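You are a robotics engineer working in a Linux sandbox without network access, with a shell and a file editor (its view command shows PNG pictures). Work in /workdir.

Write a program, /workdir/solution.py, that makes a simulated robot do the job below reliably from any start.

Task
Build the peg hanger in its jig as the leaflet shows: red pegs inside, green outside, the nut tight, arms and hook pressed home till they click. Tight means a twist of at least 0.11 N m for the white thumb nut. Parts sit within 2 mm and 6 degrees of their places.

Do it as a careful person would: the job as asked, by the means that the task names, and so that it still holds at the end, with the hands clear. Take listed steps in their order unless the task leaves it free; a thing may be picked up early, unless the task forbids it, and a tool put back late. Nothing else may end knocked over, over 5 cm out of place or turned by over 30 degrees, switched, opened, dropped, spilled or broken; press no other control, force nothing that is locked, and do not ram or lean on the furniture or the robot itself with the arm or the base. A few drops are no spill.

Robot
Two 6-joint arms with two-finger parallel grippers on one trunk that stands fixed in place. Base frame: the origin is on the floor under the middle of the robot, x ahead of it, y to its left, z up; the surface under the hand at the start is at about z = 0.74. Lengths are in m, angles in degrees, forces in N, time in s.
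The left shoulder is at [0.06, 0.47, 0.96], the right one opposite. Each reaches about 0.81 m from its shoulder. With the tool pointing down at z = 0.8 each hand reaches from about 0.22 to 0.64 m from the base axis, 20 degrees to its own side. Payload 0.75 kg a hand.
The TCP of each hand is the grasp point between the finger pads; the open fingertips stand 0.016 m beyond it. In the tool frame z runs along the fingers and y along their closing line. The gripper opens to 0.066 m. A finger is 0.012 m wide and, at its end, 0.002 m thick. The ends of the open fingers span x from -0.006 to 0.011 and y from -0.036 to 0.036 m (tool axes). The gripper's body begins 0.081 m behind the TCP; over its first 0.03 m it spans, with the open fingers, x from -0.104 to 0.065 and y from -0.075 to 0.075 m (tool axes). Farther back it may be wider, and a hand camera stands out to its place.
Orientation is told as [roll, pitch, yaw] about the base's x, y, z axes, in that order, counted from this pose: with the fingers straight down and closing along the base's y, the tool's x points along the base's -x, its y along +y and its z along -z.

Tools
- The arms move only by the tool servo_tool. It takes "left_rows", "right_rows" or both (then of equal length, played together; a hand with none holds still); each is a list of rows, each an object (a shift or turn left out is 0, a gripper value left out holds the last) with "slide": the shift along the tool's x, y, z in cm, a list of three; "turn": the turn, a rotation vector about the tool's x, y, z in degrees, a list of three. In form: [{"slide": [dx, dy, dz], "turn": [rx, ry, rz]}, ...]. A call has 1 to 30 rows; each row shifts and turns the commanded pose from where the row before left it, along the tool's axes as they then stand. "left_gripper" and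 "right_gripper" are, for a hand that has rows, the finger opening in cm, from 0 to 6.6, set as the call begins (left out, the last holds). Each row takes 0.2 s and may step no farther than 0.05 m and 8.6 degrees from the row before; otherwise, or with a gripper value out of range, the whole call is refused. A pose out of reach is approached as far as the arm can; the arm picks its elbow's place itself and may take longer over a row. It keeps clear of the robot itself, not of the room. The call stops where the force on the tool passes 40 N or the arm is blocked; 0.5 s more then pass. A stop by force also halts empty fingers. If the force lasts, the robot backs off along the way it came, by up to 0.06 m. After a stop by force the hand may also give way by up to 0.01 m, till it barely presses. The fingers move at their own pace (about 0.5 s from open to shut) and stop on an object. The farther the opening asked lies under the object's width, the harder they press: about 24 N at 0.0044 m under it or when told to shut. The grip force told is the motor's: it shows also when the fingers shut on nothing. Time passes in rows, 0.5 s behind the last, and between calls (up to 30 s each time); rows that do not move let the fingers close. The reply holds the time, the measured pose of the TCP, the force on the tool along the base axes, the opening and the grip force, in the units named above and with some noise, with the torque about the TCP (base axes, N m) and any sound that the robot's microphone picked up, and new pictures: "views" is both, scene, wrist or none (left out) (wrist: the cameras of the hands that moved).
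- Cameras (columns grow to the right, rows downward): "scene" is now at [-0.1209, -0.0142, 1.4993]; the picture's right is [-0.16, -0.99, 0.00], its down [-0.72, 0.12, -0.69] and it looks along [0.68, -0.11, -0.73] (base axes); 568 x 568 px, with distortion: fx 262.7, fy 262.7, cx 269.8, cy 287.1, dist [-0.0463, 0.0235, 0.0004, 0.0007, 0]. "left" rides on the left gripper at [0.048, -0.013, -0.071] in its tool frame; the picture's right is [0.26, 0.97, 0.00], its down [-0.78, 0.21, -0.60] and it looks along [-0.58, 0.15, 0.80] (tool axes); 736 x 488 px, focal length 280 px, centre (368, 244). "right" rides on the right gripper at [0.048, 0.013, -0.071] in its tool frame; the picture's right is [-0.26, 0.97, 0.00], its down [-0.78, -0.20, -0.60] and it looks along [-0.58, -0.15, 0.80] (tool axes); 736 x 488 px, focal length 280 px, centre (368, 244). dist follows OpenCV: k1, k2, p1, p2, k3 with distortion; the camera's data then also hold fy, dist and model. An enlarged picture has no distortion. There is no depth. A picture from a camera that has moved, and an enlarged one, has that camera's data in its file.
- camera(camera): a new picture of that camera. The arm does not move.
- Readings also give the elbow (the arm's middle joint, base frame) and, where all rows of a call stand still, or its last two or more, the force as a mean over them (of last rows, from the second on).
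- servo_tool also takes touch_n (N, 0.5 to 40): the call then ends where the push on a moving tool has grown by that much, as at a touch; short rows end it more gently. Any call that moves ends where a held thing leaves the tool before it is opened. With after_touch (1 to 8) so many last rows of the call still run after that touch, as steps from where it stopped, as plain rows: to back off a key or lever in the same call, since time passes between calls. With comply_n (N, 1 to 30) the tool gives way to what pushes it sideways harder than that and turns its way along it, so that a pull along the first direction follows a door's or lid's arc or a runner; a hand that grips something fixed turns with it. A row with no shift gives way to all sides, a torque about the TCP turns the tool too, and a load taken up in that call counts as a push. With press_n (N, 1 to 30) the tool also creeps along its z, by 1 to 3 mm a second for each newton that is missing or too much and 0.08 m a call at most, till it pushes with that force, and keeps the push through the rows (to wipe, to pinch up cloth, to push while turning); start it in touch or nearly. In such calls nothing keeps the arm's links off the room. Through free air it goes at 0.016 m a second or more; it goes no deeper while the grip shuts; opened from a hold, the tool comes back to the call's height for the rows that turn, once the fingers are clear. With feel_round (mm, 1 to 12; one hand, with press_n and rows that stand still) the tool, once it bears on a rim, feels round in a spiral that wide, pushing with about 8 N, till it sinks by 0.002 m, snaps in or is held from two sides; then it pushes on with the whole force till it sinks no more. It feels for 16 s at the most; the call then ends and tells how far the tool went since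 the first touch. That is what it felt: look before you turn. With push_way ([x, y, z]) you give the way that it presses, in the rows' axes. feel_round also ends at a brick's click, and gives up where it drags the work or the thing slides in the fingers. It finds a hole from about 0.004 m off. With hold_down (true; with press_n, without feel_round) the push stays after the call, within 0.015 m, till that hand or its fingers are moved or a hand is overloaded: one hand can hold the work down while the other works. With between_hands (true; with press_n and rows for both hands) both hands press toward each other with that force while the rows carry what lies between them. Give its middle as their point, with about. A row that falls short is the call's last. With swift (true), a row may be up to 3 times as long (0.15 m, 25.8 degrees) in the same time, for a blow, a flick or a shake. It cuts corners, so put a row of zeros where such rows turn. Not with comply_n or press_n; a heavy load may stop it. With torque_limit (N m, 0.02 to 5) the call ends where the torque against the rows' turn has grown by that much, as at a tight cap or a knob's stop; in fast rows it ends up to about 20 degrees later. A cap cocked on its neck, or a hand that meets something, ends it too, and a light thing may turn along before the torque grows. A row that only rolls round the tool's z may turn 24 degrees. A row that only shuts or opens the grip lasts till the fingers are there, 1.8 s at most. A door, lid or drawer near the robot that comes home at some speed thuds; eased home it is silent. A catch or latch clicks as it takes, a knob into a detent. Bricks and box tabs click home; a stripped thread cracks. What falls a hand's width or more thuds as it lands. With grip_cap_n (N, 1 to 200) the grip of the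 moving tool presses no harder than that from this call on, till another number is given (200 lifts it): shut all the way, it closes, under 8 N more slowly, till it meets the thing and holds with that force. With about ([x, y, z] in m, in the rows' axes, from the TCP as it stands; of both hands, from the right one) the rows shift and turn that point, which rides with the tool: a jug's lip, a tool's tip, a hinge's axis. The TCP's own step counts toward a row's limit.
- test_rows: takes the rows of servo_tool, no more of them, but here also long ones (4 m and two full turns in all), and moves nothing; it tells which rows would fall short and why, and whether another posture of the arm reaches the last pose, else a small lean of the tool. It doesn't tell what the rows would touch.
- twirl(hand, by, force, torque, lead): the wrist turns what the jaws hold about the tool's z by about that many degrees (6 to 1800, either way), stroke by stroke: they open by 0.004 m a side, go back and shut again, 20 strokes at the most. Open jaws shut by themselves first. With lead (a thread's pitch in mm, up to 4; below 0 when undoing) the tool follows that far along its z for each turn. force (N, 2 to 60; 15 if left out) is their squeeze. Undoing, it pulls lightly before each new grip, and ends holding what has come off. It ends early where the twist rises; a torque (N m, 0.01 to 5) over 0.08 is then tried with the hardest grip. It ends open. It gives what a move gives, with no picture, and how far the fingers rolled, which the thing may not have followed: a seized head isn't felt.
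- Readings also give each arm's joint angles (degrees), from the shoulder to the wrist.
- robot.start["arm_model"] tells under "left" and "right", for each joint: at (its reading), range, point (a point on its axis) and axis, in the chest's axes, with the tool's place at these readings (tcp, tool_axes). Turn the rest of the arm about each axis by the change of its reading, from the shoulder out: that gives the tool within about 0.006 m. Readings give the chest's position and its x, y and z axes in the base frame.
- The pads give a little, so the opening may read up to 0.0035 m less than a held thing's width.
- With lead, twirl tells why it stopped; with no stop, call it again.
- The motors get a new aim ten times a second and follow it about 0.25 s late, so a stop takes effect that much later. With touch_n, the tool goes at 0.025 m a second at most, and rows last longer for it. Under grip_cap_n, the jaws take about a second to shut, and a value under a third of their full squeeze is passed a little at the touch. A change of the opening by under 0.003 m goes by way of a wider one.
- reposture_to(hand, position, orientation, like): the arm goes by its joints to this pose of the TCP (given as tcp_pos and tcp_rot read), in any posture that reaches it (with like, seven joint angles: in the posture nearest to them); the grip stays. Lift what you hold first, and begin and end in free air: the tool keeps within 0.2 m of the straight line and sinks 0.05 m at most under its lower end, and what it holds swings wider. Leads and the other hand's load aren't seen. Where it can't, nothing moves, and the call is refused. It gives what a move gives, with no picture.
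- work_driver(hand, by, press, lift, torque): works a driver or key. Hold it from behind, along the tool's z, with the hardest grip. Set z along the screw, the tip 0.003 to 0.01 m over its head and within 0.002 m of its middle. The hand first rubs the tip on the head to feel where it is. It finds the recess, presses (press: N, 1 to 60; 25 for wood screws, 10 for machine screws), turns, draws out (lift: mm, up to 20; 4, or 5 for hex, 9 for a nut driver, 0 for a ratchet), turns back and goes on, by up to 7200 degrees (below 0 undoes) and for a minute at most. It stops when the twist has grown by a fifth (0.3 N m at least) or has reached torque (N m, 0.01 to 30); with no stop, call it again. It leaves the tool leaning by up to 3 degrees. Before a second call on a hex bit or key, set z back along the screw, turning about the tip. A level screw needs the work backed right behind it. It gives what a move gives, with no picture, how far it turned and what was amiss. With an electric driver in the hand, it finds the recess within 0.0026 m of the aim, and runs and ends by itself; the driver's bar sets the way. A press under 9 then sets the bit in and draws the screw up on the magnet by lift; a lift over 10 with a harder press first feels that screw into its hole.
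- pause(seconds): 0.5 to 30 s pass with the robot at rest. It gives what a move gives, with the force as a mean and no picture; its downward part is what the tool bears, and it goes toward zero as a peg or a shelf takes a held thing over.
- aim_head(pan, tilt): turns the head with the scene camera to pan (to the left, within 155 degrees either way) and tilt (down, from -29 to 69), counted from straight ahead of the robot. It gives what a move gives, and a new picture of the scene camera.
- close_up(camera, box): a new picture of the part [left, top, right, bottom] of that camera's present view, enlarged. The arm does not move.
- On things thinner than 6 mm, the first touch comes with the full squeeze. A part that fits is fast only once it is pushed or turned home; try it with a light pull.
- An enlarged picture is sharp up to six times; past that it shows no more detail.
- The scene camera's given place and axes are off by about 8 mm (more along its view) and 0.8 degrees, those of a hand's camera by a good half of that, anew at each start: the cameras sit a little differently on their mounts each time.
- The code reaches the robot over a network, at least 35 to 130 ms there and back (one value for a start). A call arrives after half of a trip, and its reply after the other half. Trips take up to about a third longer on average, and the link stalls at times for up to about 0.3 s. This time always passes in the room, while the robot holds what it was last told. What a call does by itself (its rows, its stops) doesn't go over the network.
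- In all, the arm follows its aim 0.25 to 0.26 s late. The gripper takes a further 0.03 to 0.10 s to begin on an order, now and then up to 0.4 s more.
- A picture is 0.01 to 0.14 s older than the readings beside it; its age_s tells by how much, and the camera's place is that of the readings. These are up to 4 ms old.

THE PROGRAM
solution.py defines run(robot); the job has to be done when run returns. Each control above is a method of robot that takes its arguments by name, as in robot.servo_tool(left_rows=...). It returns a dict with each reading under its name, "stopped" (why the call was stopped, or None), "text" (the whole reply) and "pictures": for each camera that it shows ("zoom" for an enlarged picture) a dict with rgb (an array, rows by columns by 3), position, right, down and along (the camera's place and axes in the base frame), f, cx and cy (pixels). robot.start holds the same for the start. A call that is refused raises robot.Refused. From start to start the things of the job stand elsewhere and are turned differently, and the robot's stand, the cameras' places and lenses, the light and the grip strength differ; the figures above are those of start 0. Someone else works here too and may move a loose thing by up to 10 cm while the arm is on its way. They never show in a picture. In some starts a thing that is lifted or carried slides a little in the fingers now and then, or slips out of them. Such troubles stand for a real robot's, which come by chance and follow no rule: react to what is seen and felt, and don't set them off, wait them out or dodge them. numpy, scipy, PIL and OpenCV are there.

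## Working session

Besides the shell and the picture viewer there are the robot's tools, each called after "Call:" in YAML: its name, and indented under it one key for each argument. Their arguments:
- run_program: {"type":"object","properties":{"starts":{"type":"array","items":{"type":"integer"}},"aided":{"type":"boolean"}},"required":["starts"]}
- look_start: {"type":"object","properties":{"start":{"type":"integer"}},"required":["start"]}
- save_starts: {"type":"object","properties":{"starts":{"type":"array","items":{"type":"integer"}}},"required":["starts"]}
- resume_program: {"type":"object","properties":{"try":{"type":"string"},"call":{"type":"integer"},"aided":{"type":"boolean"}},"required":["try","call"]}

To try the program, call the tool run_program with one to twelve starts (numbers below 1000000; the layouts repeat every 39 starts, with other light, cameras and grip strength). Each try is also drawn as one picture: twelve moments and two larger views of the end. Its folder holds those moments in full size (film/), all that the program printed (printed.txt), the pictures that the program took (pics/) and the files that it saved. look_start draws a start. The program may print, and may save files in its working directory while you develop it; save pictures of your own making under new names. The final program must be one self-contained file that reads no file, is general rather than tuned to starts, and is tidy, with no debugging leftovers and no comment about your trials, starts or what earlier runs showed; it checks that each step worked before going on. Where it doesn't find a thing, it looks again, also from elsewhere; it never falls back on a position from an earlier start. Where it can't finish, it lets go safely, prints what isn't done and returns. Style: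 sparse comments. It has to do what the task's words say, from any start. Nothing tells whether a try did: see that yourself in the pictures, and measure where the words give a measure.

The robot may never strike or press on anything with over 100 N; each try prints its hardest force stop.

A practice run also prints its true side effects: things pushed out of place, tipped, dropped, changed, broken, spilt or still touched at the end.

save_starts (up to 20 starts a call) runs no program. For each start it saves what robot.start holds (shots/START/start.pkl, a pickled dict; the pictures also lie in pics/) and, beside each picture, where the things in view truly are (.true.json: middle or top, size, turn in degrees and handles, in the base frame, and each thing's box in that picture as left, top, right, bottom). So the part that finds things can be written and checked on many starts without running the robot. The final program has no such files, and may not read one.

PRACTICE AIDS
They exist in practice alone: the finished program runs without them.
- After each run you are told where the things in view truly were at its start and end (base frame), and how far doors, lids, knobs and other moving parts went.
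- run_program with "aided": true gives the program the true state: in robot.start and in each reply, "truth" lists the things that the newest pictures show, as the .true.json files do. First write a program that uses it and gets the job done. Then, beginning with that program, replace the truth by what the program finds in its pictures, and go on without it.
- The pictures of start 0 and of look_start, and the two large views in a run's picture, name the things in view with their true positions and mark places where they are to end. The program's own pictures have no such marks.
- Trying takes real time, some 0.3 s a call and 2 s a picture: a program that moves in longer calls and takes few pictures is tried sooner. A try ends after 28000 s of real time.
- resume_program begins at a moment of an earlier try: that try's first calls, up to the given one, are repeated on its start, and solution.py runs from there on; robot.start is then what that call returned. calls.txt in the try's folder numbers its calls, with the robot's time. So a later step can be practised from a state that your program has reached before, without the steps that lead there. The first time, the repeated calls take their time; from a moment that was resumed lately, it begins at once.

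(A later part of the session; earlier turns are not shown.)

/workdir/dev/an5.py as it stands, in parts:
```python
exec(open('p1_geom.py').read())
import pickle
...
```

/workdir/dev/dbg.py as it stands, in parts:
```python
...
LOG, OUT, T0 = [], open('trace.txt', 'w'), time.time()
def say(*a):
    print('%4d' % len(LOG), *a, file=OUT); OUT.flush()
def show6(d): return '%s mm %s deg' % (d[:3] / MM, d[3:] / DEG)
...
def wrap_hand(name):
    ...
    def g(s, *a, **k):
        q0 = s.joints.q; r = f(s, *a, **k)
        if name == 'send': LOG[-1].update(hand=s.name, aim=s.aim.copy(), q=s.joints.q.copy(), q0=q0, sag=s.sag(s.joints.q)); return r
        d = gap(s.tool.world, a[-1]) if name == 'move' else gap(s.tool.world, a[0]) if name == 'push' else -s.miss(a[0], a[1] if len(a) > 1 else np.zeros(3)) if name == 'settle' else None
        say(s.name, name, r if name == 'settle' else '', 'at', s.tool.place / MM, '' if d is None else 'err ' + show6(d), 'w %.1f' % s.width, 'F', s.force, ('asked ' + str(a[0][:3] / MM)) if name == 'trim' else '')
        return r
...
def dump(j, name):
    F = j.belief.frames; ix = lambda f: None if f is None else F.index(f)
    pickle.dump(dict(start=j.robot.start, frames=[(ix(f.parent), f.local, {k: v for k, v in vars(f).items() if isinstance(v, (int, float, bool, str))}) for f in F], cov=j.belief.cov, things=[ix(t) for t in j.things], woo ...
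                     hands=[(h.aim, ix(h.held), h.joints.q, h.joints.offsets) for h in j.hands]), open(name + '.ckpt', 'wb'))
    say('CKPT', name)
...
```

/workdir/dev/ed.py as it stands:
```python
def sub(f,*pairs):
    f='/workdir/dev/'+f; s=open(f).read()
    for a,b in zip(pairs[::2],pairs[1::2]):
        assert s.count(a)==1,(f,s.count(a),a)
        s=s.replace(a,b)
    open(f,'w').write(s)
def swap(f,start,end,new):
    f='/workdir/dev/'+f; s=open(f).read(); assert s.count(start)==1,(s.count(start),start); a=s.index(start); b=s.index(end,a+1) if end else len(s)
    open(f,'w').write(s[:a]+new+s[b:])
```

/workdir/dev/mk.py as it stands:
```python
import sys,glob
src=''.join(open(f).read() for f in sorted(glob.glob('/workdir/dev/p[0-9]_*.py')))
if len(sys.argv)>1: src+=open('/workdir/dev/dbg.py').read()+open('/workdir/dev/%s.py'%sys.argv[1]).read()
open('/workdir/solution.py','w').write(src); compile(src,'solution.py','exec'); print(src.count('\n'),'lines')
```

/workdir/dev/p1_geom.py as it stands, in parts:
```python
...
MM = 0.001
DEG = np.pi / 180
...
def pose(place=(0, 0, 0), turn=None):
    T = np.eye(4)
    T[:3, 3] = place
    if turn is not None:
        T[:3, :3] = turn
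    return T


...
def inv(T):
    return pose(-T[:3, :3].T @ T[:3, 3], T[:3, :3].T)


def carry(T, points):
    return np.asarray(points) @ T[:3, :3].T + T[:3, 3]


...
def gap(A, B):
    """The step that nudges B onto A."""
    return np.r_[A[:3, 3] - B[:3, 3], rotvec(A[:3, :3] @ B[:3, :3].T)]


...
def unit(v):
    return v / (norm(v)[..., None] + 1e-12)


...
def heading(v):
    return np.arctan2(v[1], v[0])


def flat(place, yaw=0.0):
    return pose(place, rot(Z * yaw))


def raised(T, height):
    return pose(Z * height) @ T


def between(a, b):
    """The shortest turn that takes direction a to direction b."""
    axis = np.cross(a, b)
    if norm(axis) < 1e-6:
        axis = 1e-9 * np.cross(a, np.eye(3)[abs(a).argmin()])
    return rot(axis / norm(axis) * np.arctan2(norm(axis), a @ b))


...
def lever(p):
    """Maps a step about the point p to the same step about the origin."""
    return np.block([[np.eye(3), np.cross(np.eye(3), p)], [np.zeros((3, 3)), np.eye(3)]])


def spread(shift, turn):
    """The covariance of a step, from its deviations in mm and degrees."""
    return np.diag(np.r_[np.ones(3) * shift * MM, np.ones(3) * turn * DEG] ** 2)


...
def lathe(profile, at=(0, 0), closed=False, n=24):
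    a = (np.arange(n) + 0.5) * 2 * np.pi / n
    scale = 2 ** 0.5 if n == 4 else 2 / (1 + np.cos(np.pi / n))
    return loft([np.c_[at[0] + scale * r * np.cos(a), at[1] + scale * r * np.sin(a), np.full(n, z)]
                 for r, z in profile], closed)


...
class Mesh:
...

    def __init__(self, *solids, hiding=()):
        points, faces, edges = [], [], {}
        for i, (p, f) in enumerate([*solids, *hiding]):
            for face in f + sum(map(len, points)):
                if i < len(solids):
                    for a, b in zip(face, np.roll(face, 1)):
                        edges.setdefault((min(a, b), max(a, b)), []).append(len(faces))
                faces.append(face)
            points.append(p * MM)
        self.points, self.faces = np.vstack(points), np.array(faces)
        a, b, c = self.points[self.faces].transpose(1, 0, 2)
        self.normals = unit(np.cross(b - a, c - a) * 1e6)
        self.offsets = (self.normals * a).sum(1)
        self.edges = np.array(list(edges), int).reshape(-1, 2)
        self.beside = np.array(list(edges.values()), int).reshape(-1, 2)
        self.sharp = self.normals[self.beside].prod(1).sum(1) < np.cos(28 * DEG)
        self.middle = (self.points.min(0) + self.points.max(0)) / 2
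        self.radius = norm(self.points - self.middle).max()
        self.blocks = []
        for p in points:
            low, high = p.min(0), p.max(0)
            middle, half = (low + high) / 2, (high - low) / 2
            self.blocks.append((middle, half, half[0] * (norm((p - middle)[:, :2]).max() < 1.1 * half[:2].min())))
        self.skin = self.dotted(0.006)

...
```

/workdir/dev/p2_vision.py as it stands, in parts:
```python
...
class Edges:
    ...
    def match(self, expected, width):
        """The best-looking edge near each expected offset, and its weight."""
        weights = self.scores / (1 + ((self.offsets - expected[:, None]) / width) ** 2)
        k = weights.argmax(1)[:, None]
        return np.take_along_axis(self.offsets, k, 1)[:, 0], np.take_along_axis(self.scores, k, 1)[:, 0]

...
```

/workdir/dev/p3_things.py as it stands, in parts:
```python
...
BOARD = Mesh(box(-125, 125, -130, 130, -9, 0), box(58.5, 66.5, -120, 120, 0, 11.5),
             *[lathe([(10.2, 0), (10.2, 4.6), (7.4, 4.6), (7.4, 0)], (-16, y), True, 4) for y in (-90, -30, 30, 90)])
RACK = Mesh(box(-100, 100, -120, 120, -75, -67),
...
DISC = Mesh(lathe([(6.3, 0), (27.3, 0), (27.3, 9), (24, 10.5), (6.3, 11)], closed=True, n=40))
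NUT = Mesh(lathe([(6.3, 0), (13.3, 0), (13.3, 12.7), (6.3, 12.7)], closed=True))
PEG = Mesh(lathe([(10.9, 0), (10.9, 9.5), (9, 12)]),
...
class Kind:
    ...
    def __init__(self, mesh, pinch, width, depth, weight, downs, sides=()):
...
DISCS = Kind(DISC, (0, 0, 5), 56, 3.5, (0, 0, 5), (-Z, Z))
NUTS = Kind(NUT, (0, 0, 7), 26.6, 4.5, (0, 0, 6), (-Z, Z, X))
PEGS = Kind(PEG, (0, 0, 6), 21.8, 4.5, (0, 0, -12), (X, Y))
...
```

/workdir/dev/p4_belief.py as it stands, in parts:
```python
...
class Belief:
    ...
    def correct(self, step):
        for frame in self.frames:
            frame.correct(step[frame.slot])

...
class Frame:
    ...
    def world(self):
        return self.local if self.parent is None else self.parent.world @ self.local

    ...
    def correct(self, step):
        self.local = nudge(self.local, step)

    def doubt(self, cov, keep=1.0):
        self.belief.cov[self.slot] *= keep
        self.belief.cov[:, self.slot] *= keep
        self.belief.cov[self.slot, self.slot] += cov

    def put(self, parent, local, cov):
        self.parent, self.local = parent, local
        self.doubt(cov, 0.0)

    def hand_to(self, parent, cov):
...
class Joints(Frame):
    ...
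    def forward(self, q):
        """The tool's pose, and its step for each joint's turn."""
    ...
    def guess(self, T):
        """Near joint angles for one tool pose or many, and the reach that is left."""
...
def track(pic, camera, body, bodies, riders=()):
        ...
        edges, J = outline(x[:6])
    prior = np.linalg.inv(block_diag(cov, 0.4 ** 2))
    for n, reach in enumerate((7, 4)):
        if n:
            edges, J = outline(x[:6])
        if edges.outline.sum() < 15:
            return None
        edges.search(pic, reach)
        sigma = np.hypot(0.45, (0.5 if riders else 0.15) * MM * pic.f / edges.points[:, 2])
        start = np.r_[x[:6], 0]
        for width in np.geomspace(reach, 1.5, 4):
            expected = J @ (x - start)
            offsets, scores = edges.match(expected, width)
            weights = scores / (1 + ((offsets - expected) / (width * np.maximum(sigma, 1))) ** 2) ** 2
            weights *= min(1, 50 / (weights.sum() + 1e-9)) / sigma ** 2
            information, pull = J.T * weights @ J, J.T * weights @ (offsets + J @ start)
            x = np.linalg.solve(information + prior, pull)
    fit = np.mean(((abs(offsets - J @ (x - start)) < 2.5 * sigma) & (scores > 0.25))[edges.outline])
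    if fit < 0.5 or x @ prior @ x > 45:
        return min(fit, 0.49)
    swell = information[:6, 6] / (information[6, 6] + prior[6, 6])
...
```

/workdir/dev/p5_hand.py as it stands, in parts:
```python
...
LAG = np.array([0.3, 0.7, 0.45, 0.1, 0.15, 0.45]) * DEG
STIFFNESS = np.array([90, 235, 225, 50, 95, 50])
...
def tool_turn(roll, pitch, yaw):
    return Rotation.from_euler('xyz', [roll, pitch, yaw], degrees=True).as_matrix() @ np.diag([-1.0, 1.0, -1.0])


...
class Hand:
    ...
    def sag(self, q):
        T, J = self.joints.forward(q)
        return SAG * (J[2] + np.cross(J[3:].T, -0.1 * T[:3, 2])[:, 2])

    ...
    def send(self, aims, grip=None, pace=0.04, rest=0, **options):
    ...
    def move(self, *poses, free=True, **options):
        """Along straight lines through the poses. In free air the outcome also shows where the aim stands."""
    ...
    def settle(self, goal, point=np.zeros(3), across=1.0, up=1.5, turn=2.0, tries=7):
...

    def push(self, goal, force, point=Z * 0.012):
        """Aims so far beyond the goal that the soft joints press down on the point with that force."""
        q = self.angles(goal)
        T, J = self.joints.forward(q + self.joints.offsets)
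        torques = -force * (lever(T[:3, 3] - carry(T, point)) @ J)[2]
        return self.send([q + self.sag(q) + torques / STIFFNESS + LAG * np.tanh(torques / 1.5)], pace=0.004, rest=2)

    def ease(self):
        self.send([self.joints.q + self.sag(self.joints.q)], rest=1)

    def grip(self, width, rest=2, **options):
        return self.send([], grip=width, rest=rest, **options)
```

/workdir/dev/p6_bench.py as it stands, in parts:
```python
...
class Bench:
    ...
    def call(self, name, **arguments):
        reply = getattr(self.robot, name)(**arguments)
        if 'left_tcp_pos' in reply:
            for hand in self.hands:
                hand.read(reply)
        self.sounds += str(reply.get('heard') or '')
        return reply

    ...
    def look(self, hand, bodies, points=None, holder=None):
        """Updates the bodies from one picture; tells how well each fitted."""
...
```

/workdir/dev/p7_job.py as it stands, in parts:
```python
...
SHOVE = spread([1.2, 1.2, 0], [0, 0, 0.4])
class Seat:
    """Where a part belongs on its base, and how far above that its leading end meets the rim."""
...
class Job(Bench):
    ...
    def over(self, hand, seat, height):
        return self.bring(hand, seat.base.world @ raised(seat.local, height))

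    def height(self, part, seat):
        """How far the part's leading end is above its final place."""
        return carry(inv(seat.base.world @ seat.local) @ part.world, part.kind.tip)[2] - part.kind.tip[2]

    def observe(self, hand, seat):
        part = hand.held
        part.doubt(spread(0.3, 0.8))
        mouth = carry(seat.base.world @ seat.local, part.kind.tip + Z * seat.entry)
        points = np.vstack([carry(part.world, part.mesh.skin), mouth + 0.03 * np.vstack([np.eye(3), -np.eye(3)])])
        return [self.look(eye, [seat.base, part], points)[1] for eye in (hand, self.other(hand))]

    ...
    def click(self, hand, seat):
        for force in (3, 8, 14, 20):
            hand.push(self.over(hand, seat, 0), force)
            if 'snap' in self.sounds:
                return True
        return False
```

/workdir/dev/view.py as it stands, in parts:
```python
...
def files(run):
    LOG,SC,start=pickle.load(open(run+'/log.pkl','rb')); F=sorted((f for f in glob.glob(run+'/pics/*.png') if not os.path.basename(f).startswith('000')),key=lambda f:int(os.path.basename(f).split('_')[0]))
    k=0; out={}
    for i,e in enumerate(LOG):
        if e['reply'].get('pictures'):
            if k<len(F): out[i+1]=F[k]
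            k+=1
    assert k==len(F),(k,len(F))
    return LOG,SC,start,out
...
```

```bash
cd /workdir; grep -v ' est ' runs/009_start0/trace.txt | grep -A300 'CKPT disc' | sed 's/  */ /g' | cut -c1-150 | grep -v 'see .* hub' | grep -v settle; cd dev; python3 view.py 009/0 2 0.7 335 336 326 294
```

```text
 261 CKPT disc
 261 PLAN cover disc 2.2 right pick lean 12 yaw 180 goal [ 553.6 -148.6 839.9] yaw 60 lean 11
 263 right move at [358.3 33.1 808.5] err [0.3 2.2 0.9] mm [ 0.3 -0.1 0.2] deg w 65.9 F [-2.8 -4.9 1.5] 
 264 see right cover disc 0.93 [ 0.3 0.8 -2.4] mm [-0.1 -0.5 1.2] deg
 265 right move at [356.6 30.9 776.2] err [-1.2 -0.2 -1.6] mm [-0.4 0.4 -0. ] deg w 65.9 F [-3.1 -5.7 1.5] 
 266 see right cover disc 0.92 [ 0.2 0. -0.3] mm [-0.1 -0. 0.2] deg
 267 right move at [357.7 33.3 762.6] err [-0.1 2.2 4.6] mm [0.6 0. 0.2] deg w 65.9 F [-0.4 -0.8 1. ] 
 268 right trim at [357.7 31.4 758.6] w 65.9 F [-1. 0. 1.2] asked [ 0.1 -2.3 -4.6]
 269 right grip at [358.8 30.8 757.3] w 53.6 F [0.9 3. 4.7] 
 270 right move at [359.7 31.8 783.3] err [1. 1. 1.] mm [ 0.4 -0.3 0.1] deg w 53.6 F [ 4.1 9.3 -2.5] 
 271 see right cover disc 0.86 [ 0. -0.7 -0.2] mm [-0.1 0.3 0.7] deg
 273 right move at [ 550.7 -155.2 909.7] err [-0.1 -2.1 -4.2] mm [-0.4 0.3 0. ] deg w 53.6 F [5.9 3.5 0.4] 
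 274 left move at [419.7 17.1 948.6] err [-2. 0.3 -1.4] mm [-0. 0.1 -0.5] deg w 65.9 F [-4.8 5.5 -0.6] 
 275 see right cover disc 0.91 [ 0.1 -0. -0.1] mm [ 0.4 -0.1 0.3] deg
 276 see left cover disc 0.84 [-0. -1.8 -0. ] mm [-0.9 -0.4 -0.2] deg
 277 right move at [ 550.8 -154.1 905.5] err [-0.4 -0.8 4.2] mm [-0.2 -0.3 0. ] deg w 53.6 F [-3.9 -1.5 0.2] 
 278 see right cover disc 0.92 [ 0. 0.1 -0.3] mm [ 0.2 -0.3 -0.1] deg
 279 see left cover disc 0.84 [ 0. -0.5 -0.2] mm [-0.5 -0. -0. ] deg
 280 right trim at [ 551.3 -152.8 901.2] w 53.6 F [0.1 0.4 1.8] asked [-0.2 1.1 -5.2]
 281 right move at [ 552.2 -152.6 895. ] err [1.1 0.6 3.7] mm [ 0.4 -0.5 -0. ] deg w 53.6 F [0.7 0.2 2.9] 
 281 REL cover disc tip [ 1.3 -0.7 37.8] turn [-0.2 -0.6 -0. ]
 282 right trim at [ 549.6 -153.5 891.3] w 53.6 F [-3.4 -1.3 0.3] asked [-1.8 -1.1 -1. ]
 282 REL cover disc tip [-1.1 1.2 34. ] turn [ 0.3 0.3 -0. ]
 282 ENTER True
 283 right move at [ 550.6 -153.2 884.3] err [-0.5 0. 3. ] mm [0.3 0.1 0.1] deg w 53.6 F [0.5 1. 1.5] 
 283 REL cover disc tip [-0.2 0.5 27. ] turn [ 0.2 -0.2 0.1]
 284 right move at [ 551. -152.9 871.6] err [-0.1 0.4 2.3] mm [ 0.2 -0. 0. ] deg w 53.6 F [0.2 0.8 2.5] 
 284 REL cover disc tip [ 0.4 0.3 14.3] turn [ 0.1 -0.2 0. ]
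 285 right move at [ 552.1 -152.6 858.7] err [1. 0.7 3.5] mm [ 0.3 -0.1 -0.3] deg w 53.6 F [1.4 1.1 5.9] 
 285 REL cover disc tip [ 1.2 -0.5 1.5] turn [ 0. -0.3 -0.3]
 287 right grip at [ 552.8 -152.1 858.8] w 65.9 F [4. 2.8 0.1] 
 288 right move at [ 551.9 -151.7 906.9] err [-0.9 0.4 -1.9] mm [ 0.1 0.5 -0.1] deg w 65.9 F [ 1.3 1.1 -2.7] 
 289 see left cover disc 0.94 [ 0.1 0.9 -1.3] mm [-0.8 -0.1 0.2] deg
 289 REL cover disc tip [0.2 0. 0.9] turn [-0.8 0.1 -0. ]
 290 right move at [ 337.5 -498.8 1010.6] err [-2.5 -0.7 0.4] mm [ 0.1 -0.2 -0.2] deg w 65.9 F [4. 0.2 0.9] 
 290 PLAN thumb nut relay 0.5 left pick lean 0 yaw -62 goal [330. 30. 740.4] yaw 30 lean 0
 291 left move at [498.9 165.2 819.5] err [2.8 3.7 1.4] mm [-0.3 0.1 0.1] deg w 65.9 F [-6.3 4.2 0.4] 
 292 see left thumb nut 0.55 [ 0.2 0.1 -0.3] mm [-0.6 0.6 -0.4] deg
 293 left move at [495.8 159.6 788.6] err [-0.1 -2.2 0.5] mm [-0.3 -0.3 -0.1] deg w 41.0 F [ 2.1 -1.2 1.5] 
 294 see left thumb nut 0.5 [-0.2 0.2 0.2] mm [-0.3 -0. -0. ] deg
 295 left move at [495.5 160.1 767.8] err [-0.3 -1.7 -0.3] mm [-0.1 -0. -0.2] deg w 41.0 F [ 1. -0.9 2.1] 
 296 left trim at [494.6 161.4 767.1] w 41.0 F [-1.6 0.5 0.9] asked [0.3 1.7 0.3]
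 297 left grip at [494.8 161.5 766.6] w 27.7 F [ 1.9 -1.5 3.3] 
 298 left move at [494.5 161.4 789.8] err [-0.2 -0.1 -1.8] mm [0. 0.3 0.1] deg w 27.7 F [ 1.9 -0.8 -3.9] 
 299 see left thumb nut 0.61 [ 0.3 -0.7 -1.2] mm [1.8 0.7 0.2] deg
 300 left move at [330. 25.6 780.6] err [-3.1 -2.7 -1.5] mm [ 0.3 -0. -0.2] deg w 27.7 F [ 4.2 -7.2 -2.7] 
 301 see left thumb nut 0.59 [ 0.1 -0.3 0.5] mm [ 0.7 1.1 -0.6] deg
 302 left move at [333.7 28.5 763.5] err [0.9 0.1 0.9] mm [-0.2 -0.1 0.1] deg w 27.7 F [ 0.2 -1.9 1.2] 
 303 left move at [334.5 28.1 759.5] err [ 1.8 -0.4 3.9] mm [-0.4 -0.3 0.1] deg w 27.7 F [-3.1 4.7 5. ] 
 305 left grip at [334.4 27.7 759.3] w 36.7 F [ 2.5 -5.3 -1.3] 
 306 left move at [333.9 30. 807.1] err [-0.5 2.2 -2.2] mm [ 0.3 -0. 0. ] deg w 36.7 F [-0.1 -0.6 -3.2] 
 307 left move at [ 338.4 499. 1013.2] err [-1.6 0.7 3. ] mm [ 0.4 -0.5 -0.2] deg w 36.7 F [ 4.6 -0.1 1.4] 
 308 see scene thumb nut 0.79 [ 0.2 -1.2 1.2] mm [ 0.2 -0. 0. ] deg
 308 CKPT nut
 308 PLAN thumb nut 0.5 right pick lean 12 yaw 0 goal [ 554.1 -147.8 851.3] yaw 75 lean 12
 309 right move at [333.8 32.1 812.2] err [0.1 3.1 2. ] mm [ 0.2 -0. 0.1] deg w 65.9 F [-3.2 -7.2 1. ] 
 310 see right thumb nut 0.52 [ 0.4 -0.3 -0.2] mm [0.2 0.3 0.9] deg
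 311 right move at [335.7 27.3 780.3] err [ 2.1 -1.6 0.2] mm [-0.2 0.3 -0.3] deg w 41.0 F [-0.5 1.1 1.3] 
 312 see right thumb nut 0.58 [ 0.1 -0.7 0.3] mm [ 0.3 -0.1 0.5] deg
 313 right move at [334.9 27.7 758.6] err [ 1.2 -1.2 -1.4] mm [ 0.2 0.1 -0.2] deg w 41.0 F [-0.3 -1.2 1.8] 
 314 right trim at [333.9 27.5 758.6] w 41.0 F [0. 0.1 0.8] asked [-1.2 1.1 1.4]
 315 right trim at [333.4 26.4 758.2] w 41.0 F [-1.2 -1.2 1.4] asked [-0.2 1.2 1.4]
 316 right trim at [333.4 27.3 759.6] w 41.0 F [-2.7 -5.3 1.6] asked [0.3 2.4 1.8]
 317 right trim at [334.2 29.3 760.8] w 41.0 F [-3.5 -6.9 1.3] asked [0.4 1.5 0.5]
 318 right grip at [334.2 29.2 760.9] w 28.1 F [-3. -6.2 1.1] 
 319 right move at [334.6 28.9 785.1] err [ 0.5 -0.4 -0.8] mm [ 0.1 -0. 0.2] deg w 28.1 F [ 2.9 7.6 -3.3] 
 320 see right thumb nut 0.49 [0. 0. 0.] mm [0. 0. 0.] deg
 321 right move at [ 555.5 -151.9 911.6] err [ 0.8 -4.9 -6.3] mm [-0.5 1. -0.8] deg w 28.1 F [6.2 3.5 0.2] 
 322 left move at [422.2 17.7 960.6] err [ 0.2 0.4 -0.8] mm [-0.2 0.2 0. ] deg w 65.9 F [-4. 4.4 -0.8] 
 323 see right thumb nut 0.67 [-0.3 -0.4 -0.7] mm [ 2.3 0.7 -0.5] deg
 324 see left thumb nut 0.93 [ 0.7 0.4 -1.1] mm [-0.4 -0.1 0.3] deg
 325 right move at [ 556.5 -150.9 902.3] err [ 2. -4.1 -2.6] mm [-0.4 0.3 -0.4] deg w 28.1 F [8.4 5.8 0.1] 
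 326 see right thumb nut 0.67 [ 0. -0.2 -0.1] mm [ 0.6 -0. 0.1] deg
 327 see left thumb nut 0.91 [ 0.4 0.1 -0.4] mm [-0.4 -0.1 0.3] deg
 328 right trim at [ 555.9 -148.8 904.3] w 28.1 F [ 8.6 5.4 -0.3] asked [-2. 3.9 1.6]
 329 right trim at [ 554.3 -147.3 904.1] w 28.1 F [ 4.2 2.4 -1.5] asked [-1.3 1.8 -0.3]
 330 right move at [ 554. -148.5 893.9] err [-0.5 -1.4 -1.1] mm [-0.1 -0.1 -0.3] deg w 28.1 F [4.5 3.9 0.9] 
 330 REL thumb nut tip [-1.5 0.1 21.9] turn [-0.1 0.1 -0.3]
 330 ENTER True
 331 right move at [ 554.1 -148.5 894.2] err [-0.4 -1.4 2.2] mm [-0.1 0. -0.3] deg w 28.1 F [-7.4 -4.1 -1.3] 
 331 REL thumb nut tip [-1.5 -0. 22.2] turn [-0. 0.1 -0.3]
 332 see right thumb nut 0.68 [ 0.1 -0.1 0.1] mm [ 0.4 -0.1 -0.3] deg
 333 see left thumb nut 0.84 [-0.2 0.5 -0.3] mm [-0. 0.1 0.2] deg
 333 REL thumb nut tip [-1.1 0.2 22.6] turn [-0.1 0.4 -0.2]
 334 right move at [ 554.8 -147.6 887. ] err [ 0.1 -0.2 3.1] mm [-0. -0.4 0.1] deg w 28.1 F [0.6 0.5 1.8] 
 334 REL thumb nut tip [-0.2 -0.3 15.1] turn [-0.4 -0.1 0.1]
 335 see right thumb nut 0.69 [ 0. -0. 0.3] mm [-0.1 -0.1 -0.1] deg
 336 see left thumb nut 0.77 [ 0.1 -0. -0.1] mm [ 0.1 0.2 -0. ] deg
 336 REL thumb nut tip [-0.1 -0.2 14.7] turn [-0.4 -0.1 0.2]
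 336 CKPT nuton
 336 left offsets [ 0.6 -0. 0.2 -0.9 0.8 1.9] mount [ 0.1 0.8 -5.8] mm [ 0.1 0. -0.1] deg
 336 right offsets [ 0.9 0.1 -0.1 -1.4 -0.1 -0.6] mount [-0.1 -4.8 -3.9] mm [-0.1 0.2 0.4] deg
 336 wall 356.3846981525421 cpu 41.473499715
```

View /workdir/tmp/a.png

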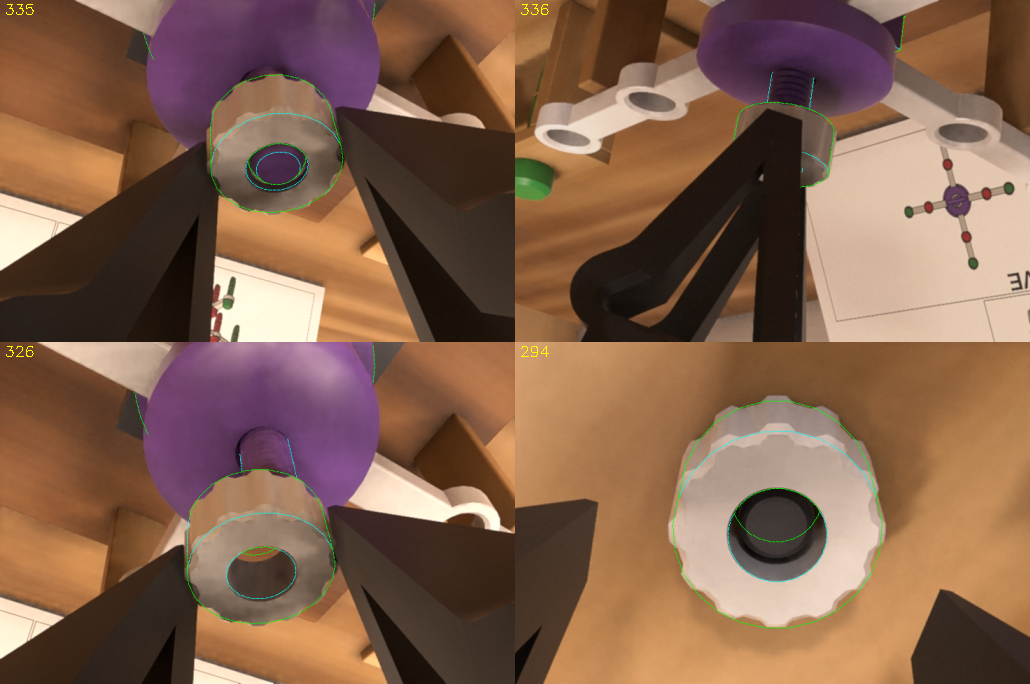

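```bash
cd /workdir/dev; cat > e6.py <<'E'
CKPT = '/workdir/runs/009_start0/nuton.ckpt'
def main(j):
    hand = j.hands[1]; part = j.nut
    T = inv(j.hub.world) @ part.world
    seat = Seat(j.hub, (0, 0, 20), heading(T[:3, 0]) / DEG, 14)
    for h in (0.009, 0.006, 0.003, 0.0, -0.003):
        hand.move(j.over(hand, seat, h), pace=0.003, free=False, rest=2); j.height(part, seat)
    j.observe(hand, seat); j.height(part, seat)
    hand.ease()
    for k in range(3):
        W = hand.tool.world
        r = j.call('twirl', hand='right', by=360, lead=2, torque=0.15); say(r['text'].splitlines()[-4:], r['time'], r['right_ft_torque'], r['right_width'], show6(gap(hand.tool.world, W)))
        if hand.held: part.hand_to(j.hub, spread(1, 1)); hand.held = None
        part.put(j.hub, flat(Z * part.local[2, 3]), spread([0.3, 0.3, 2], 1))
        j.look(j.hands[0], [j.hub, part]); j.look(hand, [j.hub, part]); j.height(part, seat)
E
python3 mk.py e6
```

```text
1317 lines
```

Call:
resume_program:
  try: "runs/009_start0"
  call: 336

```text
start 0: the program ran to its end; ended at 744 s after 17 calls; force stops 0; side effects: none; picture: runs/010_start0/film.png
truly, at the start (base frame, m): white hanger arm middle [0.619, 0.249, 0.759], turned -1.0 degrees; red hanging peg middle [0.511, -0.37, 0.792], turned -91.0 degrees; green hanging peg middle [0.591, -0.371, 0.792], turned -91.0 degrees; white hanger arm middle [0.618, 0.189, 0.759], turned -1.0 degrees; red hanging peg middle [0.511, -0.42, 0.792], turned -91.0 degrees; green hanging peg middle [0.591, -0.421, 0.792], turned -91.0 degrees; white hanger arm middle [0.617, 0.129, 0.759], turned -1.0 degrees; red hanging peg middle [0.51, -0.47, 0.792], turned -91.0 degrees; green hanging peg middle [0.59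, -0.471, 0.792], turned -91.0 degrees; white hanger arm middle [0.616, 0.069, 0.759], turned -1.0 degrees; red hanging peg middle [0.51, -0.52, 0.792], turned -91.0 degrees; green hanging peg middle [0.59, -0.521, 0.792], turned -91.0 degrees; purple cover disc middle [0.501, 0.241, 0.754], turned 89.0 degrees; white thumb nut middle [0.499, 0.161, 0.755], turned 89.0 degrees; purple swivel hook middle [0.498, 0.081, 0.795], turned -91.0 degrees; orange t-shirt middle [0.611, 0.479, 0.775], its own corners (two of the hem, then the upper outer ends) [[0.583, 0.445, 0.746], [0.594, 0.503, 0.745], [0.579, 0.565, 0.745], [0.648, 0.431, 0.745]], the middle of its top edge [0.627, 0.535, 0.766], 20% lying open
truly, at the end (base frame, m): white hanger arm middle [0.633, -0.154, 0.83], turned -2.0 degrees; red hanging peg middle [0.511, -0.37, 0.792], turned -91.0 degrees; green hanging peg middle [0.591, -0.371, 0.792], turned -91.0 degrees; white hanger arm middle [0.563, -0.076, 0.83], turned 87.0 degrees; red hanging peg middle [0.511, -0.42, 0.792], turned -91.0 degrees; green hanging peg middle [0.591, -0.421, 0.792], turned -91.0 degrees; white hanger arm middle [0.556, -0.225, 0.83], turned -92.0 degrees; red hanging peg middle [0.51, -0.47, 0.792], turned -91.0 degrees; white hanger arm middle [0.484, -0.147, 0.83], turned 177.0 degrees; red hanging peg middle [0.51, -0.52, 0.792], turned -91.0 degrees; purple cover disc middle [0.559, -0.15, 0.846], turned 149.0 degrees; white thumb nut middle [0.559, -0.151, 0.869], turned 14.0 degrees; purple swivel hook middle [0.334, -0.091, 0.786], turned -30.0 degrees; purple hanger hub middle [0.559, -0.151, 0.84], turned -93.0 degrees; hanger jig middle [0.559, -0.151, 0.785], turned -91.0 degrees; peg hanger leaflet middle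 [0.843, -0.178, 0.873], turned -91.0 degrees
```

```bash
cd /workdir; grep -v ' est ' runs/010_start0/trace.txt | sed 's/  */ /g' | cut -c1-520; cd dev; python3 view.py 010/0 2 0.6 6 7 16 17
```

```text
 1 right move at [ 554.6 -147.1 885.6] err [0.2 0.4 4.7] mm [ 0.2 -0.5 -0.1] deg w 28.1 F [-1.9 0.3 2. ] 
 1 REL thumb nut tip [ 0.5 -0.2 13.7] turn [-0.4 -0.3 -0.1]
 2 right move at [ 554.7 -147.1 883.5] err [0.2 0.4 5.6] mm [ 0.5 -0.6 -0.1] deg w 28.1 F [1.6 1.6 8.9] 
 2 REL thumb nut tip [ 0.7 -0.3 11.6] turn [-0.5 -0.6 -0.1]
 3 right move at [ 554.7 -147.3 883.5] err [0.3 0.2 8.6] mm [ 0.4 -0.7 -0.2] deg w 28.1 F [-4.7 -1.9 6.2] 
 3 REL thumb nut tip [ 0.5 -0.4 11.6] turn [-0.6 -0.6 -0.2]
 4 right move at [ 555.2 -146.9 883.5] err [ 0.7 0.7 11.6] mm [ 0.6 -0.9 -0.2] deg w 28.1 F [-3.1 -0.6 12.1] 
 4 REL thumb nut tip [ 1.1 -0.8 11.6] turn [-0.7 -0.8 -0.2]
 5 right move at [ 555. -146.9 883.5] err [ 0.5 0.7 14.6] mm [ 0.6 -1. -0.2] deg w 28.1 F [-7.2 -2.7 10.8] 
 5 REL thumb nut tip [ 1.1 -0.7 11.6] turn [-0.9 -0.9 -0.2]
 6 see right hub 0.92 [0.1 0.3 0.3] mm [-0. -0. -0.] deg
 6 see right thumb nut 0.68 [-0. -0.1 0.3] mm [ 2.3 -0.6 0.3] deg
 7 see left hub 0.63 [0.5 0.9 0.4] mm [-0.1 0. 0. ] deg
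 7 see left thumb nut 0.55 [-0.1 -0. -0. ] mm [0.1 0.4 0.2] deg
 7 REL thumb nut tip [ 0.8 -0.5 11. ] turn [ 0.7 0.4 -0.5]
 9 !! twirl ['fingers rolled: 163.0', 'strokes: 5'] None
 9 ['chest axes: [[1.0, 0.0, 0.0], [0.0, 1.0, 0.0], [0.0, 0.0, 1.0]]', 'head pan, tilt: [-9.3, 46.5]', 'fingers rolled: 163.0', 'strokes: 5'] 611.9 [-0.03, 0.04, 0.05] 0.0659 [ 4.7 1.4 -26. ] mm [-30.6 -30.9 164.7] deg
 10 see left hub 0.92 [-0.1 -1.3 -0.1] mm [ 0.2 -0. -0. ] deg
 10 see left thumb nut None [0. 0. 0.] mm [0. 0. 0.] deg
 11 see right hub 0.82 [-0. -0.1 0.6] mm [-0. 0.1 -0.2] deg
 11 see right thumb nut 0.24 [0. 0. 0.] mm [0. 0. 0.] deg
 11 REL thumb nut tip [ 0. 0. -12.1] turn [ 0. 0. -75.2]
 12 !! twirl ['fingers rolled: 9.0', 'strokes: 3'] None
 12 ['chest axes: [[1.0, 0.0, 0.0], [0.0, 1.0, 0.0], [0.0, 0.0, 1.0]]', 'head pan, tilt: [-9.3, 46.5]', 'fingers rolled: 9.0', 'strokes: 3'] 678.4 [-0.02, -0.05, 0.04] 0.0659 [ 2.3 0.4 -5.4] mm [ 0.5 1.1 -0.4] deg
 13 see left hub 0.77 [-0.1 0.8 0.5] mm [-0. -0.2 0.3] deg
 13 see left thumb nut None [0. 0. 0.] mm [0. 0. 0.] deg
 14 see right hub 0.72 [ 2.3 -0.4 -0.6] mm [-0.1 0. 0. ] deg
 14 see right thumb nut 0.3 [0. 0. 0.] mm [0. 0. 0.] deg
 14 REL thumb nut tip [ -0. -0. -12.1] turn [ 0. 0. -75.2]
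 15 !! twirl ['fingers rolled: 2.0', 'strokes: 3'] None
 15 ['chest axes: [[1.0, 0.0, 0.0], [0.0, 1.0, 0.0], [0.0, 0.0, 1.0]]', 'head pan, tilt: [-9.3, 46.5]', 'fingers rolled: 2.0', 'strokes: 3'] 743.8 [-0.03, 0.0, 0.04] 0.0659 [ -2.3 1.2 -12.7] mm [-0.3 1.5 -0.2] deg
 16 see left hub 0.7 [1.7 0.6 0.5] mm [-0.1 0.2 0. ] deg
 16 see left thumb nut None [0. 0. 0.] mm [0. 0. 0.] deg
 17 see right hub 0.75 [ 0. -1.7 -0.6] mm [ 0. -0. 0.1] deg
 17 see right thumb nut 0.34 [0. 0. 0.] mm [0. 0. 0.] deg
 17 REL thumb nut tip [ -0. 0. -12.1] turn [ 0. 0. -75.2]
 17 left offsets [ 0.6 -0. 0.3 -0.9 0.7 1.9] mount [ 0.1 0.8 -5.8] mm [ 0.1 0. -0.1] deg
 17 right offsets [ 0.9 0.1 -0.1 -1.4 -0.1 -0.6] mount [-0.1 -4.8 -3.9] mm [-0.1 0.2 0.4] deg
 17 wall 416.8678033351898 cpu 2.373265297Traceback (most recent call last):
  File "/workdir/dev/view.py", line 15, in <module>
    LOG,SC,start,F=files(rundir(sys.argv[1])); ims=[]; scale=float(sys.argv[3])
                   ~~~~~^^^^^^^^^^^^^^^^^^^^^
  File "/workdir/dev/view.py", line 11, in files
    assert k==len(F),(k,len(F))
           ^^^^^^^^^
AssertionError: (8, 9)
```

View /workdir/tmp/a.png

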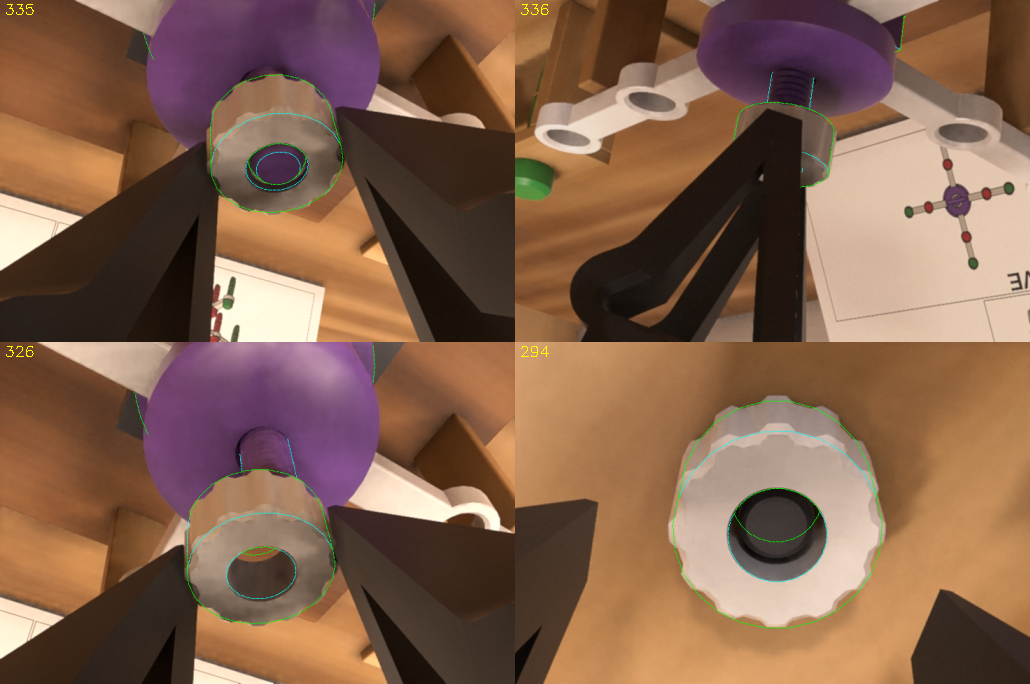

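```bash
cd /workdir/dev; ls ../runs/010_start0/pics | grep png; python3 - <<'E'
from ed import *
swap('p5_hand.py',"    def push(self","    def ease(",'''    def push(self, *poses, force, pace=0.004, rest=2, **options):
        """Aims so far beyond the poses that the soft joints press the fingertips down with that force."""
        aims = []
        for q in map(self.angles, poses):
            T, J = self.joints.forward(q + self.joints.offsets)
            torques = -force * (lever(-0.012 * T[:3, 2]) @ J)[2]
            aims.append(q + self.sag(q) + torques / STIFFNESS + LAG * np.tanh(torques / 1.5))
        return self.send(aims, pace=pace, rest=rest, **options)

''')
sub('p7_job.py',"hand.push(self.over(hand, seat, 0), force)","hand.push(self.over(hand, seat, 0), force=force)")
sub('p1_geom.py',"def __init__(self, *solids, hiding=()):\n","def __init__(self, *solids, hiding=(), rough=0.15):\n        self.rough = rough * MM\n")
sub('p4_belief.py',"(0.5 if riders else 0.15) * MM * pic.f","(0.5 * MM if riders else body.mesh.rough) * pic.f",
"offsets, scores = edges.match(expected, width)","offsets, scores = edges.match(expected, width * np.maximum(sigma, 1))")
sub('p2_vision.py',"expected[:, None]) / width) ** 2","expected[:, None]) / width[:, None]) ** 2")
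sub('p3_things.py',"(6.3, 12.7)], closed=True))","(6.3, 12.7)], closed=True), rough=0.3)",
"for y in (-90, -30, 30, 90)])","for y in (-90, -30, 30, 90)],\n             *[lathe([(5, 0), (5, 8)], (-80, y), n=12) for y in (0, 80)])","(0, 0, 7), 26.6,","(0, 0, 7), 28,")
sub('dbg.py',"d = gap(s.tool.world, a[-1]) if name == 'move' else gap(s.tool.world, a[0]) if name == 'push'","d = gap(s.tool.world, a[-1]) if name in ('move', 'push')",
"'F', s.force,","'F', s.force, 'Tz %.2f' % (np.array(LOG[-1]['reply'].get(s.name + '_ft_torque', Z * 0)) @ s.tool.world[:3, 2]),")
sub('view.py',"    k=0; out={}\n","    k=0; out={}; F=F[len(F)-sum(bool(e['reply'].get('pictures')) for e in LOG):]\n")
E
cat > e6.py <<'E'
CKPT = '/workdir/runs/009_start0/nuton.ckpt'
def spindle(j, hand, roll):
    tips = carry(j.nut.world, Z * 0.004); up = j.hub.world[:3, 2]
    out = unit((tips - hand.joints.shoulder) * [1, 1, 0])
    for lean in np.arange(0, 9, 0.5) * DEG:
        z = unit(out * np.tan(lean) - up)
        T = pose(tips - 0.016 * z, between(-Z, z) @ tool_turn(0, 0, 0))
        q, spare = hand.joints.guess(T)
        if spare > 0.014: break
    return T @ flat((0, 0, 0), roll - q[5] + hand.joints.offsets[5])
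def main(j):
    hand = j.hands[1]; part = j.nut
    T = inv(j.hub.world) @ part.world
    seat = Seat(j.hub, (0, 0, 20), heading(T[:3, 0]) / DEG, 14)
    hand.move(j.over(hand, seat, 0.008), pace=0.003, free=False, rest=2); h = j.height(part, seat)
    hand.ease(); hand.grip(42, 3); hand.held = None
    part.put(j.hub, flat(Z * (0.02 + h)), spread([0.2, 0.2, 1], [0.5, 0.5, 0]))
    def see():
        j.jig.doubt(SHOVE * 0.3); part.doubt(spread([0.1, 0.1, 0.8], [0.3, 0.3, 0]))
        for eye in j.hands[::-1]: j.look(eye, [j.disc, part, *j.arms], points=carry(j.hub.world, [(x, y, z) for x in (-0.04, 0.04) for y in (-0.04, 0.04) for z in (0.01, 0.05)]), holder=j.hub)
        say('HUB', j.hub.place / MM, heading(j.hub.world[:3, 0]) / DEG); return j.height(part, seat)
    def back(roll):
        now = hand.joints.q[5]
        hand.move(*[spindle(j, hand, r) for r in np.linspace(now, roll, 5)[1:]], rest=2, grip=42)
    for k in range(12):
        back(-140 * DEG); h = see()
        if h < 1.6 * MM: break
        hand.settle(spindle(j, hand, -140 * DEG), Z * 0.014, across=1.0, up=1.5)
        hand.grip(0, 3, grip_cap_n=12)
        r = hand.push(*[raised(spindle(j, hand, r), -0.002 * (r + 140 * DEG) / (2 * np.pi)) for r in np.linspace(-140, 140, 5) * DEG], force=3, pace=0.01, rest=1)
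        say('grip force', r['right_finger_force'])
        hand.ease(); hand.grip(42, 2)
        part.correct(np.r_[0, 0, -0.001, 0, 0, 0])
    dump(j, 'nearly')
    hand.settle(spindle(j, hand, -140 * DEG), Z * 0.014, across=1.0, up=1.5)
    hand.grip(0, 3, grip_cap_n=12)
    for r in np.arange(-140, 141, 20) * DEG:
        hand.push(spindle(j, hand, r), force=3, rest=1)
    hand.ease(); hand.grip(42, 2); back(-140 * DEG); see()
E
sed -i "s/^        T = pose(tips/        T = pose(tips/" e6.py; python3 mk.py e6
```

```text
381_zoom.png
387_zoom.png
388_zoom.png
392_zoom.png
393_zoom.png
396_zoom.png
397_zoom.png
400_zoom.png
401_zoom.png
1345 lines
```

Call:
resume_program:
  try: "runs/009_start0"
  call: 336

```text
start 0: the program ran to its end; ended at 792 s after 137 calls; force stops 0; side effects: hanger nut is still touched; picture: runs/011_start0/film.png
truly, at the start (base frame, m): white hanger arm middle [0.619, 0.249, 0.759], turned -1.0 degrees; red hanging peg middle [0.511, -0.37, 0.792], turned -91.0 degrees; green hanging peg middle [0.591, -0.371, 0.792], turned -91.0 degrees; white hanger arm middle [0.618, 0.189, 0.759], turned -1.0 degrees; red hanging peg middle [0.511, -0.42, 0.792], turned -91.0 degrees; green hanging peg middle [0.591, -0.421, 0.792], turned -91.0 degrees; white hanger arm middle [0.617, 0.129, 0.759], turned -1.0 degrees; red hanging peg middle [0.51, -0.47, 0.792], turned -91.0 degrees; green hanging peg middle [0.59, -0.471, 0.792], turned -91.0 degrees; white hanger arm middle [0.616, 0.069, 0.759], turned -1.0 degrees; red hanging peg middle [0.51, -0.52, 0.792], turned -91.0 degrees; green hanging peg middle [0.59, -0.521, 0.792], turned -91.0 degrees; purple cover disc middle [0.501, 0.241, 0.754],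 turned 89.0 degrees; white thumb nut middle [0.499, 0.161, 0.755], turned 89.0 degrees; purple swivel hook middle [0.498, 0.081, 0.795], turned -91.0 degrees; orange t-shirt middle [0.611, 0.479, 0.775], its own corners (two of the hem, then the upper outer ends) [[0.583, 0.445, 0.746], [0.594, 0.503, 0.745], [0.579, 0.565, 0.745], [0.648, 0.431, 0.745]], the middle of its top edge [0.627, 0.535, 0.766], 20% lying open
truly, at the end (base frame, m): white hanger arm middle [0.645, -0.127, 0.831], turned 0.0 degrees; red hanging peg middle [0.511, -0.37, 0.792], turned -91.0 degrees; green hanging peg middle [0.591, -0.371, 0.792], turned -91.0 degrees; white hanger arm middle [0.571, -0.052, 0.829], turned 90.0 degrees; red hanging peg middle [0.511, -0.42, 0.792], turned -91.0 degrees; green hanging peg middle [0.591, -0.421, 0.792], turned -91.0 degrees; white hanger arm middle [0.571, -0.201, 0.831], turned -90.0 degrees; red hanging peg middle [0.51, -0.47, 0.792], turned -91.0 degrees; green hanging peg middle [0.59, -0.471, 0.792], turned -91.0 degrees; white hanger arm middle [0.496, -0.127, 0.829], turned 180.0 degrees; red hanging peg middle [0.51, -0.52, 0.792], turned -91.0 degrees; green hanging peg middle [0.59, -0.521, 0.792], turned -91.0 degrees; purple cover disc middle [0.571, -0.127, 0.846], turned 152.0 degrees; white thumb nut middle [0.57, -0.127, 0.858], turned 150.0 degrees; purple swivel hook middle [0.334, -0.091, 0.786], turned -30.0 degrees; purple hanger hub middle [0.57, -0.127, 0.841], turned -90.0 degrees
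```

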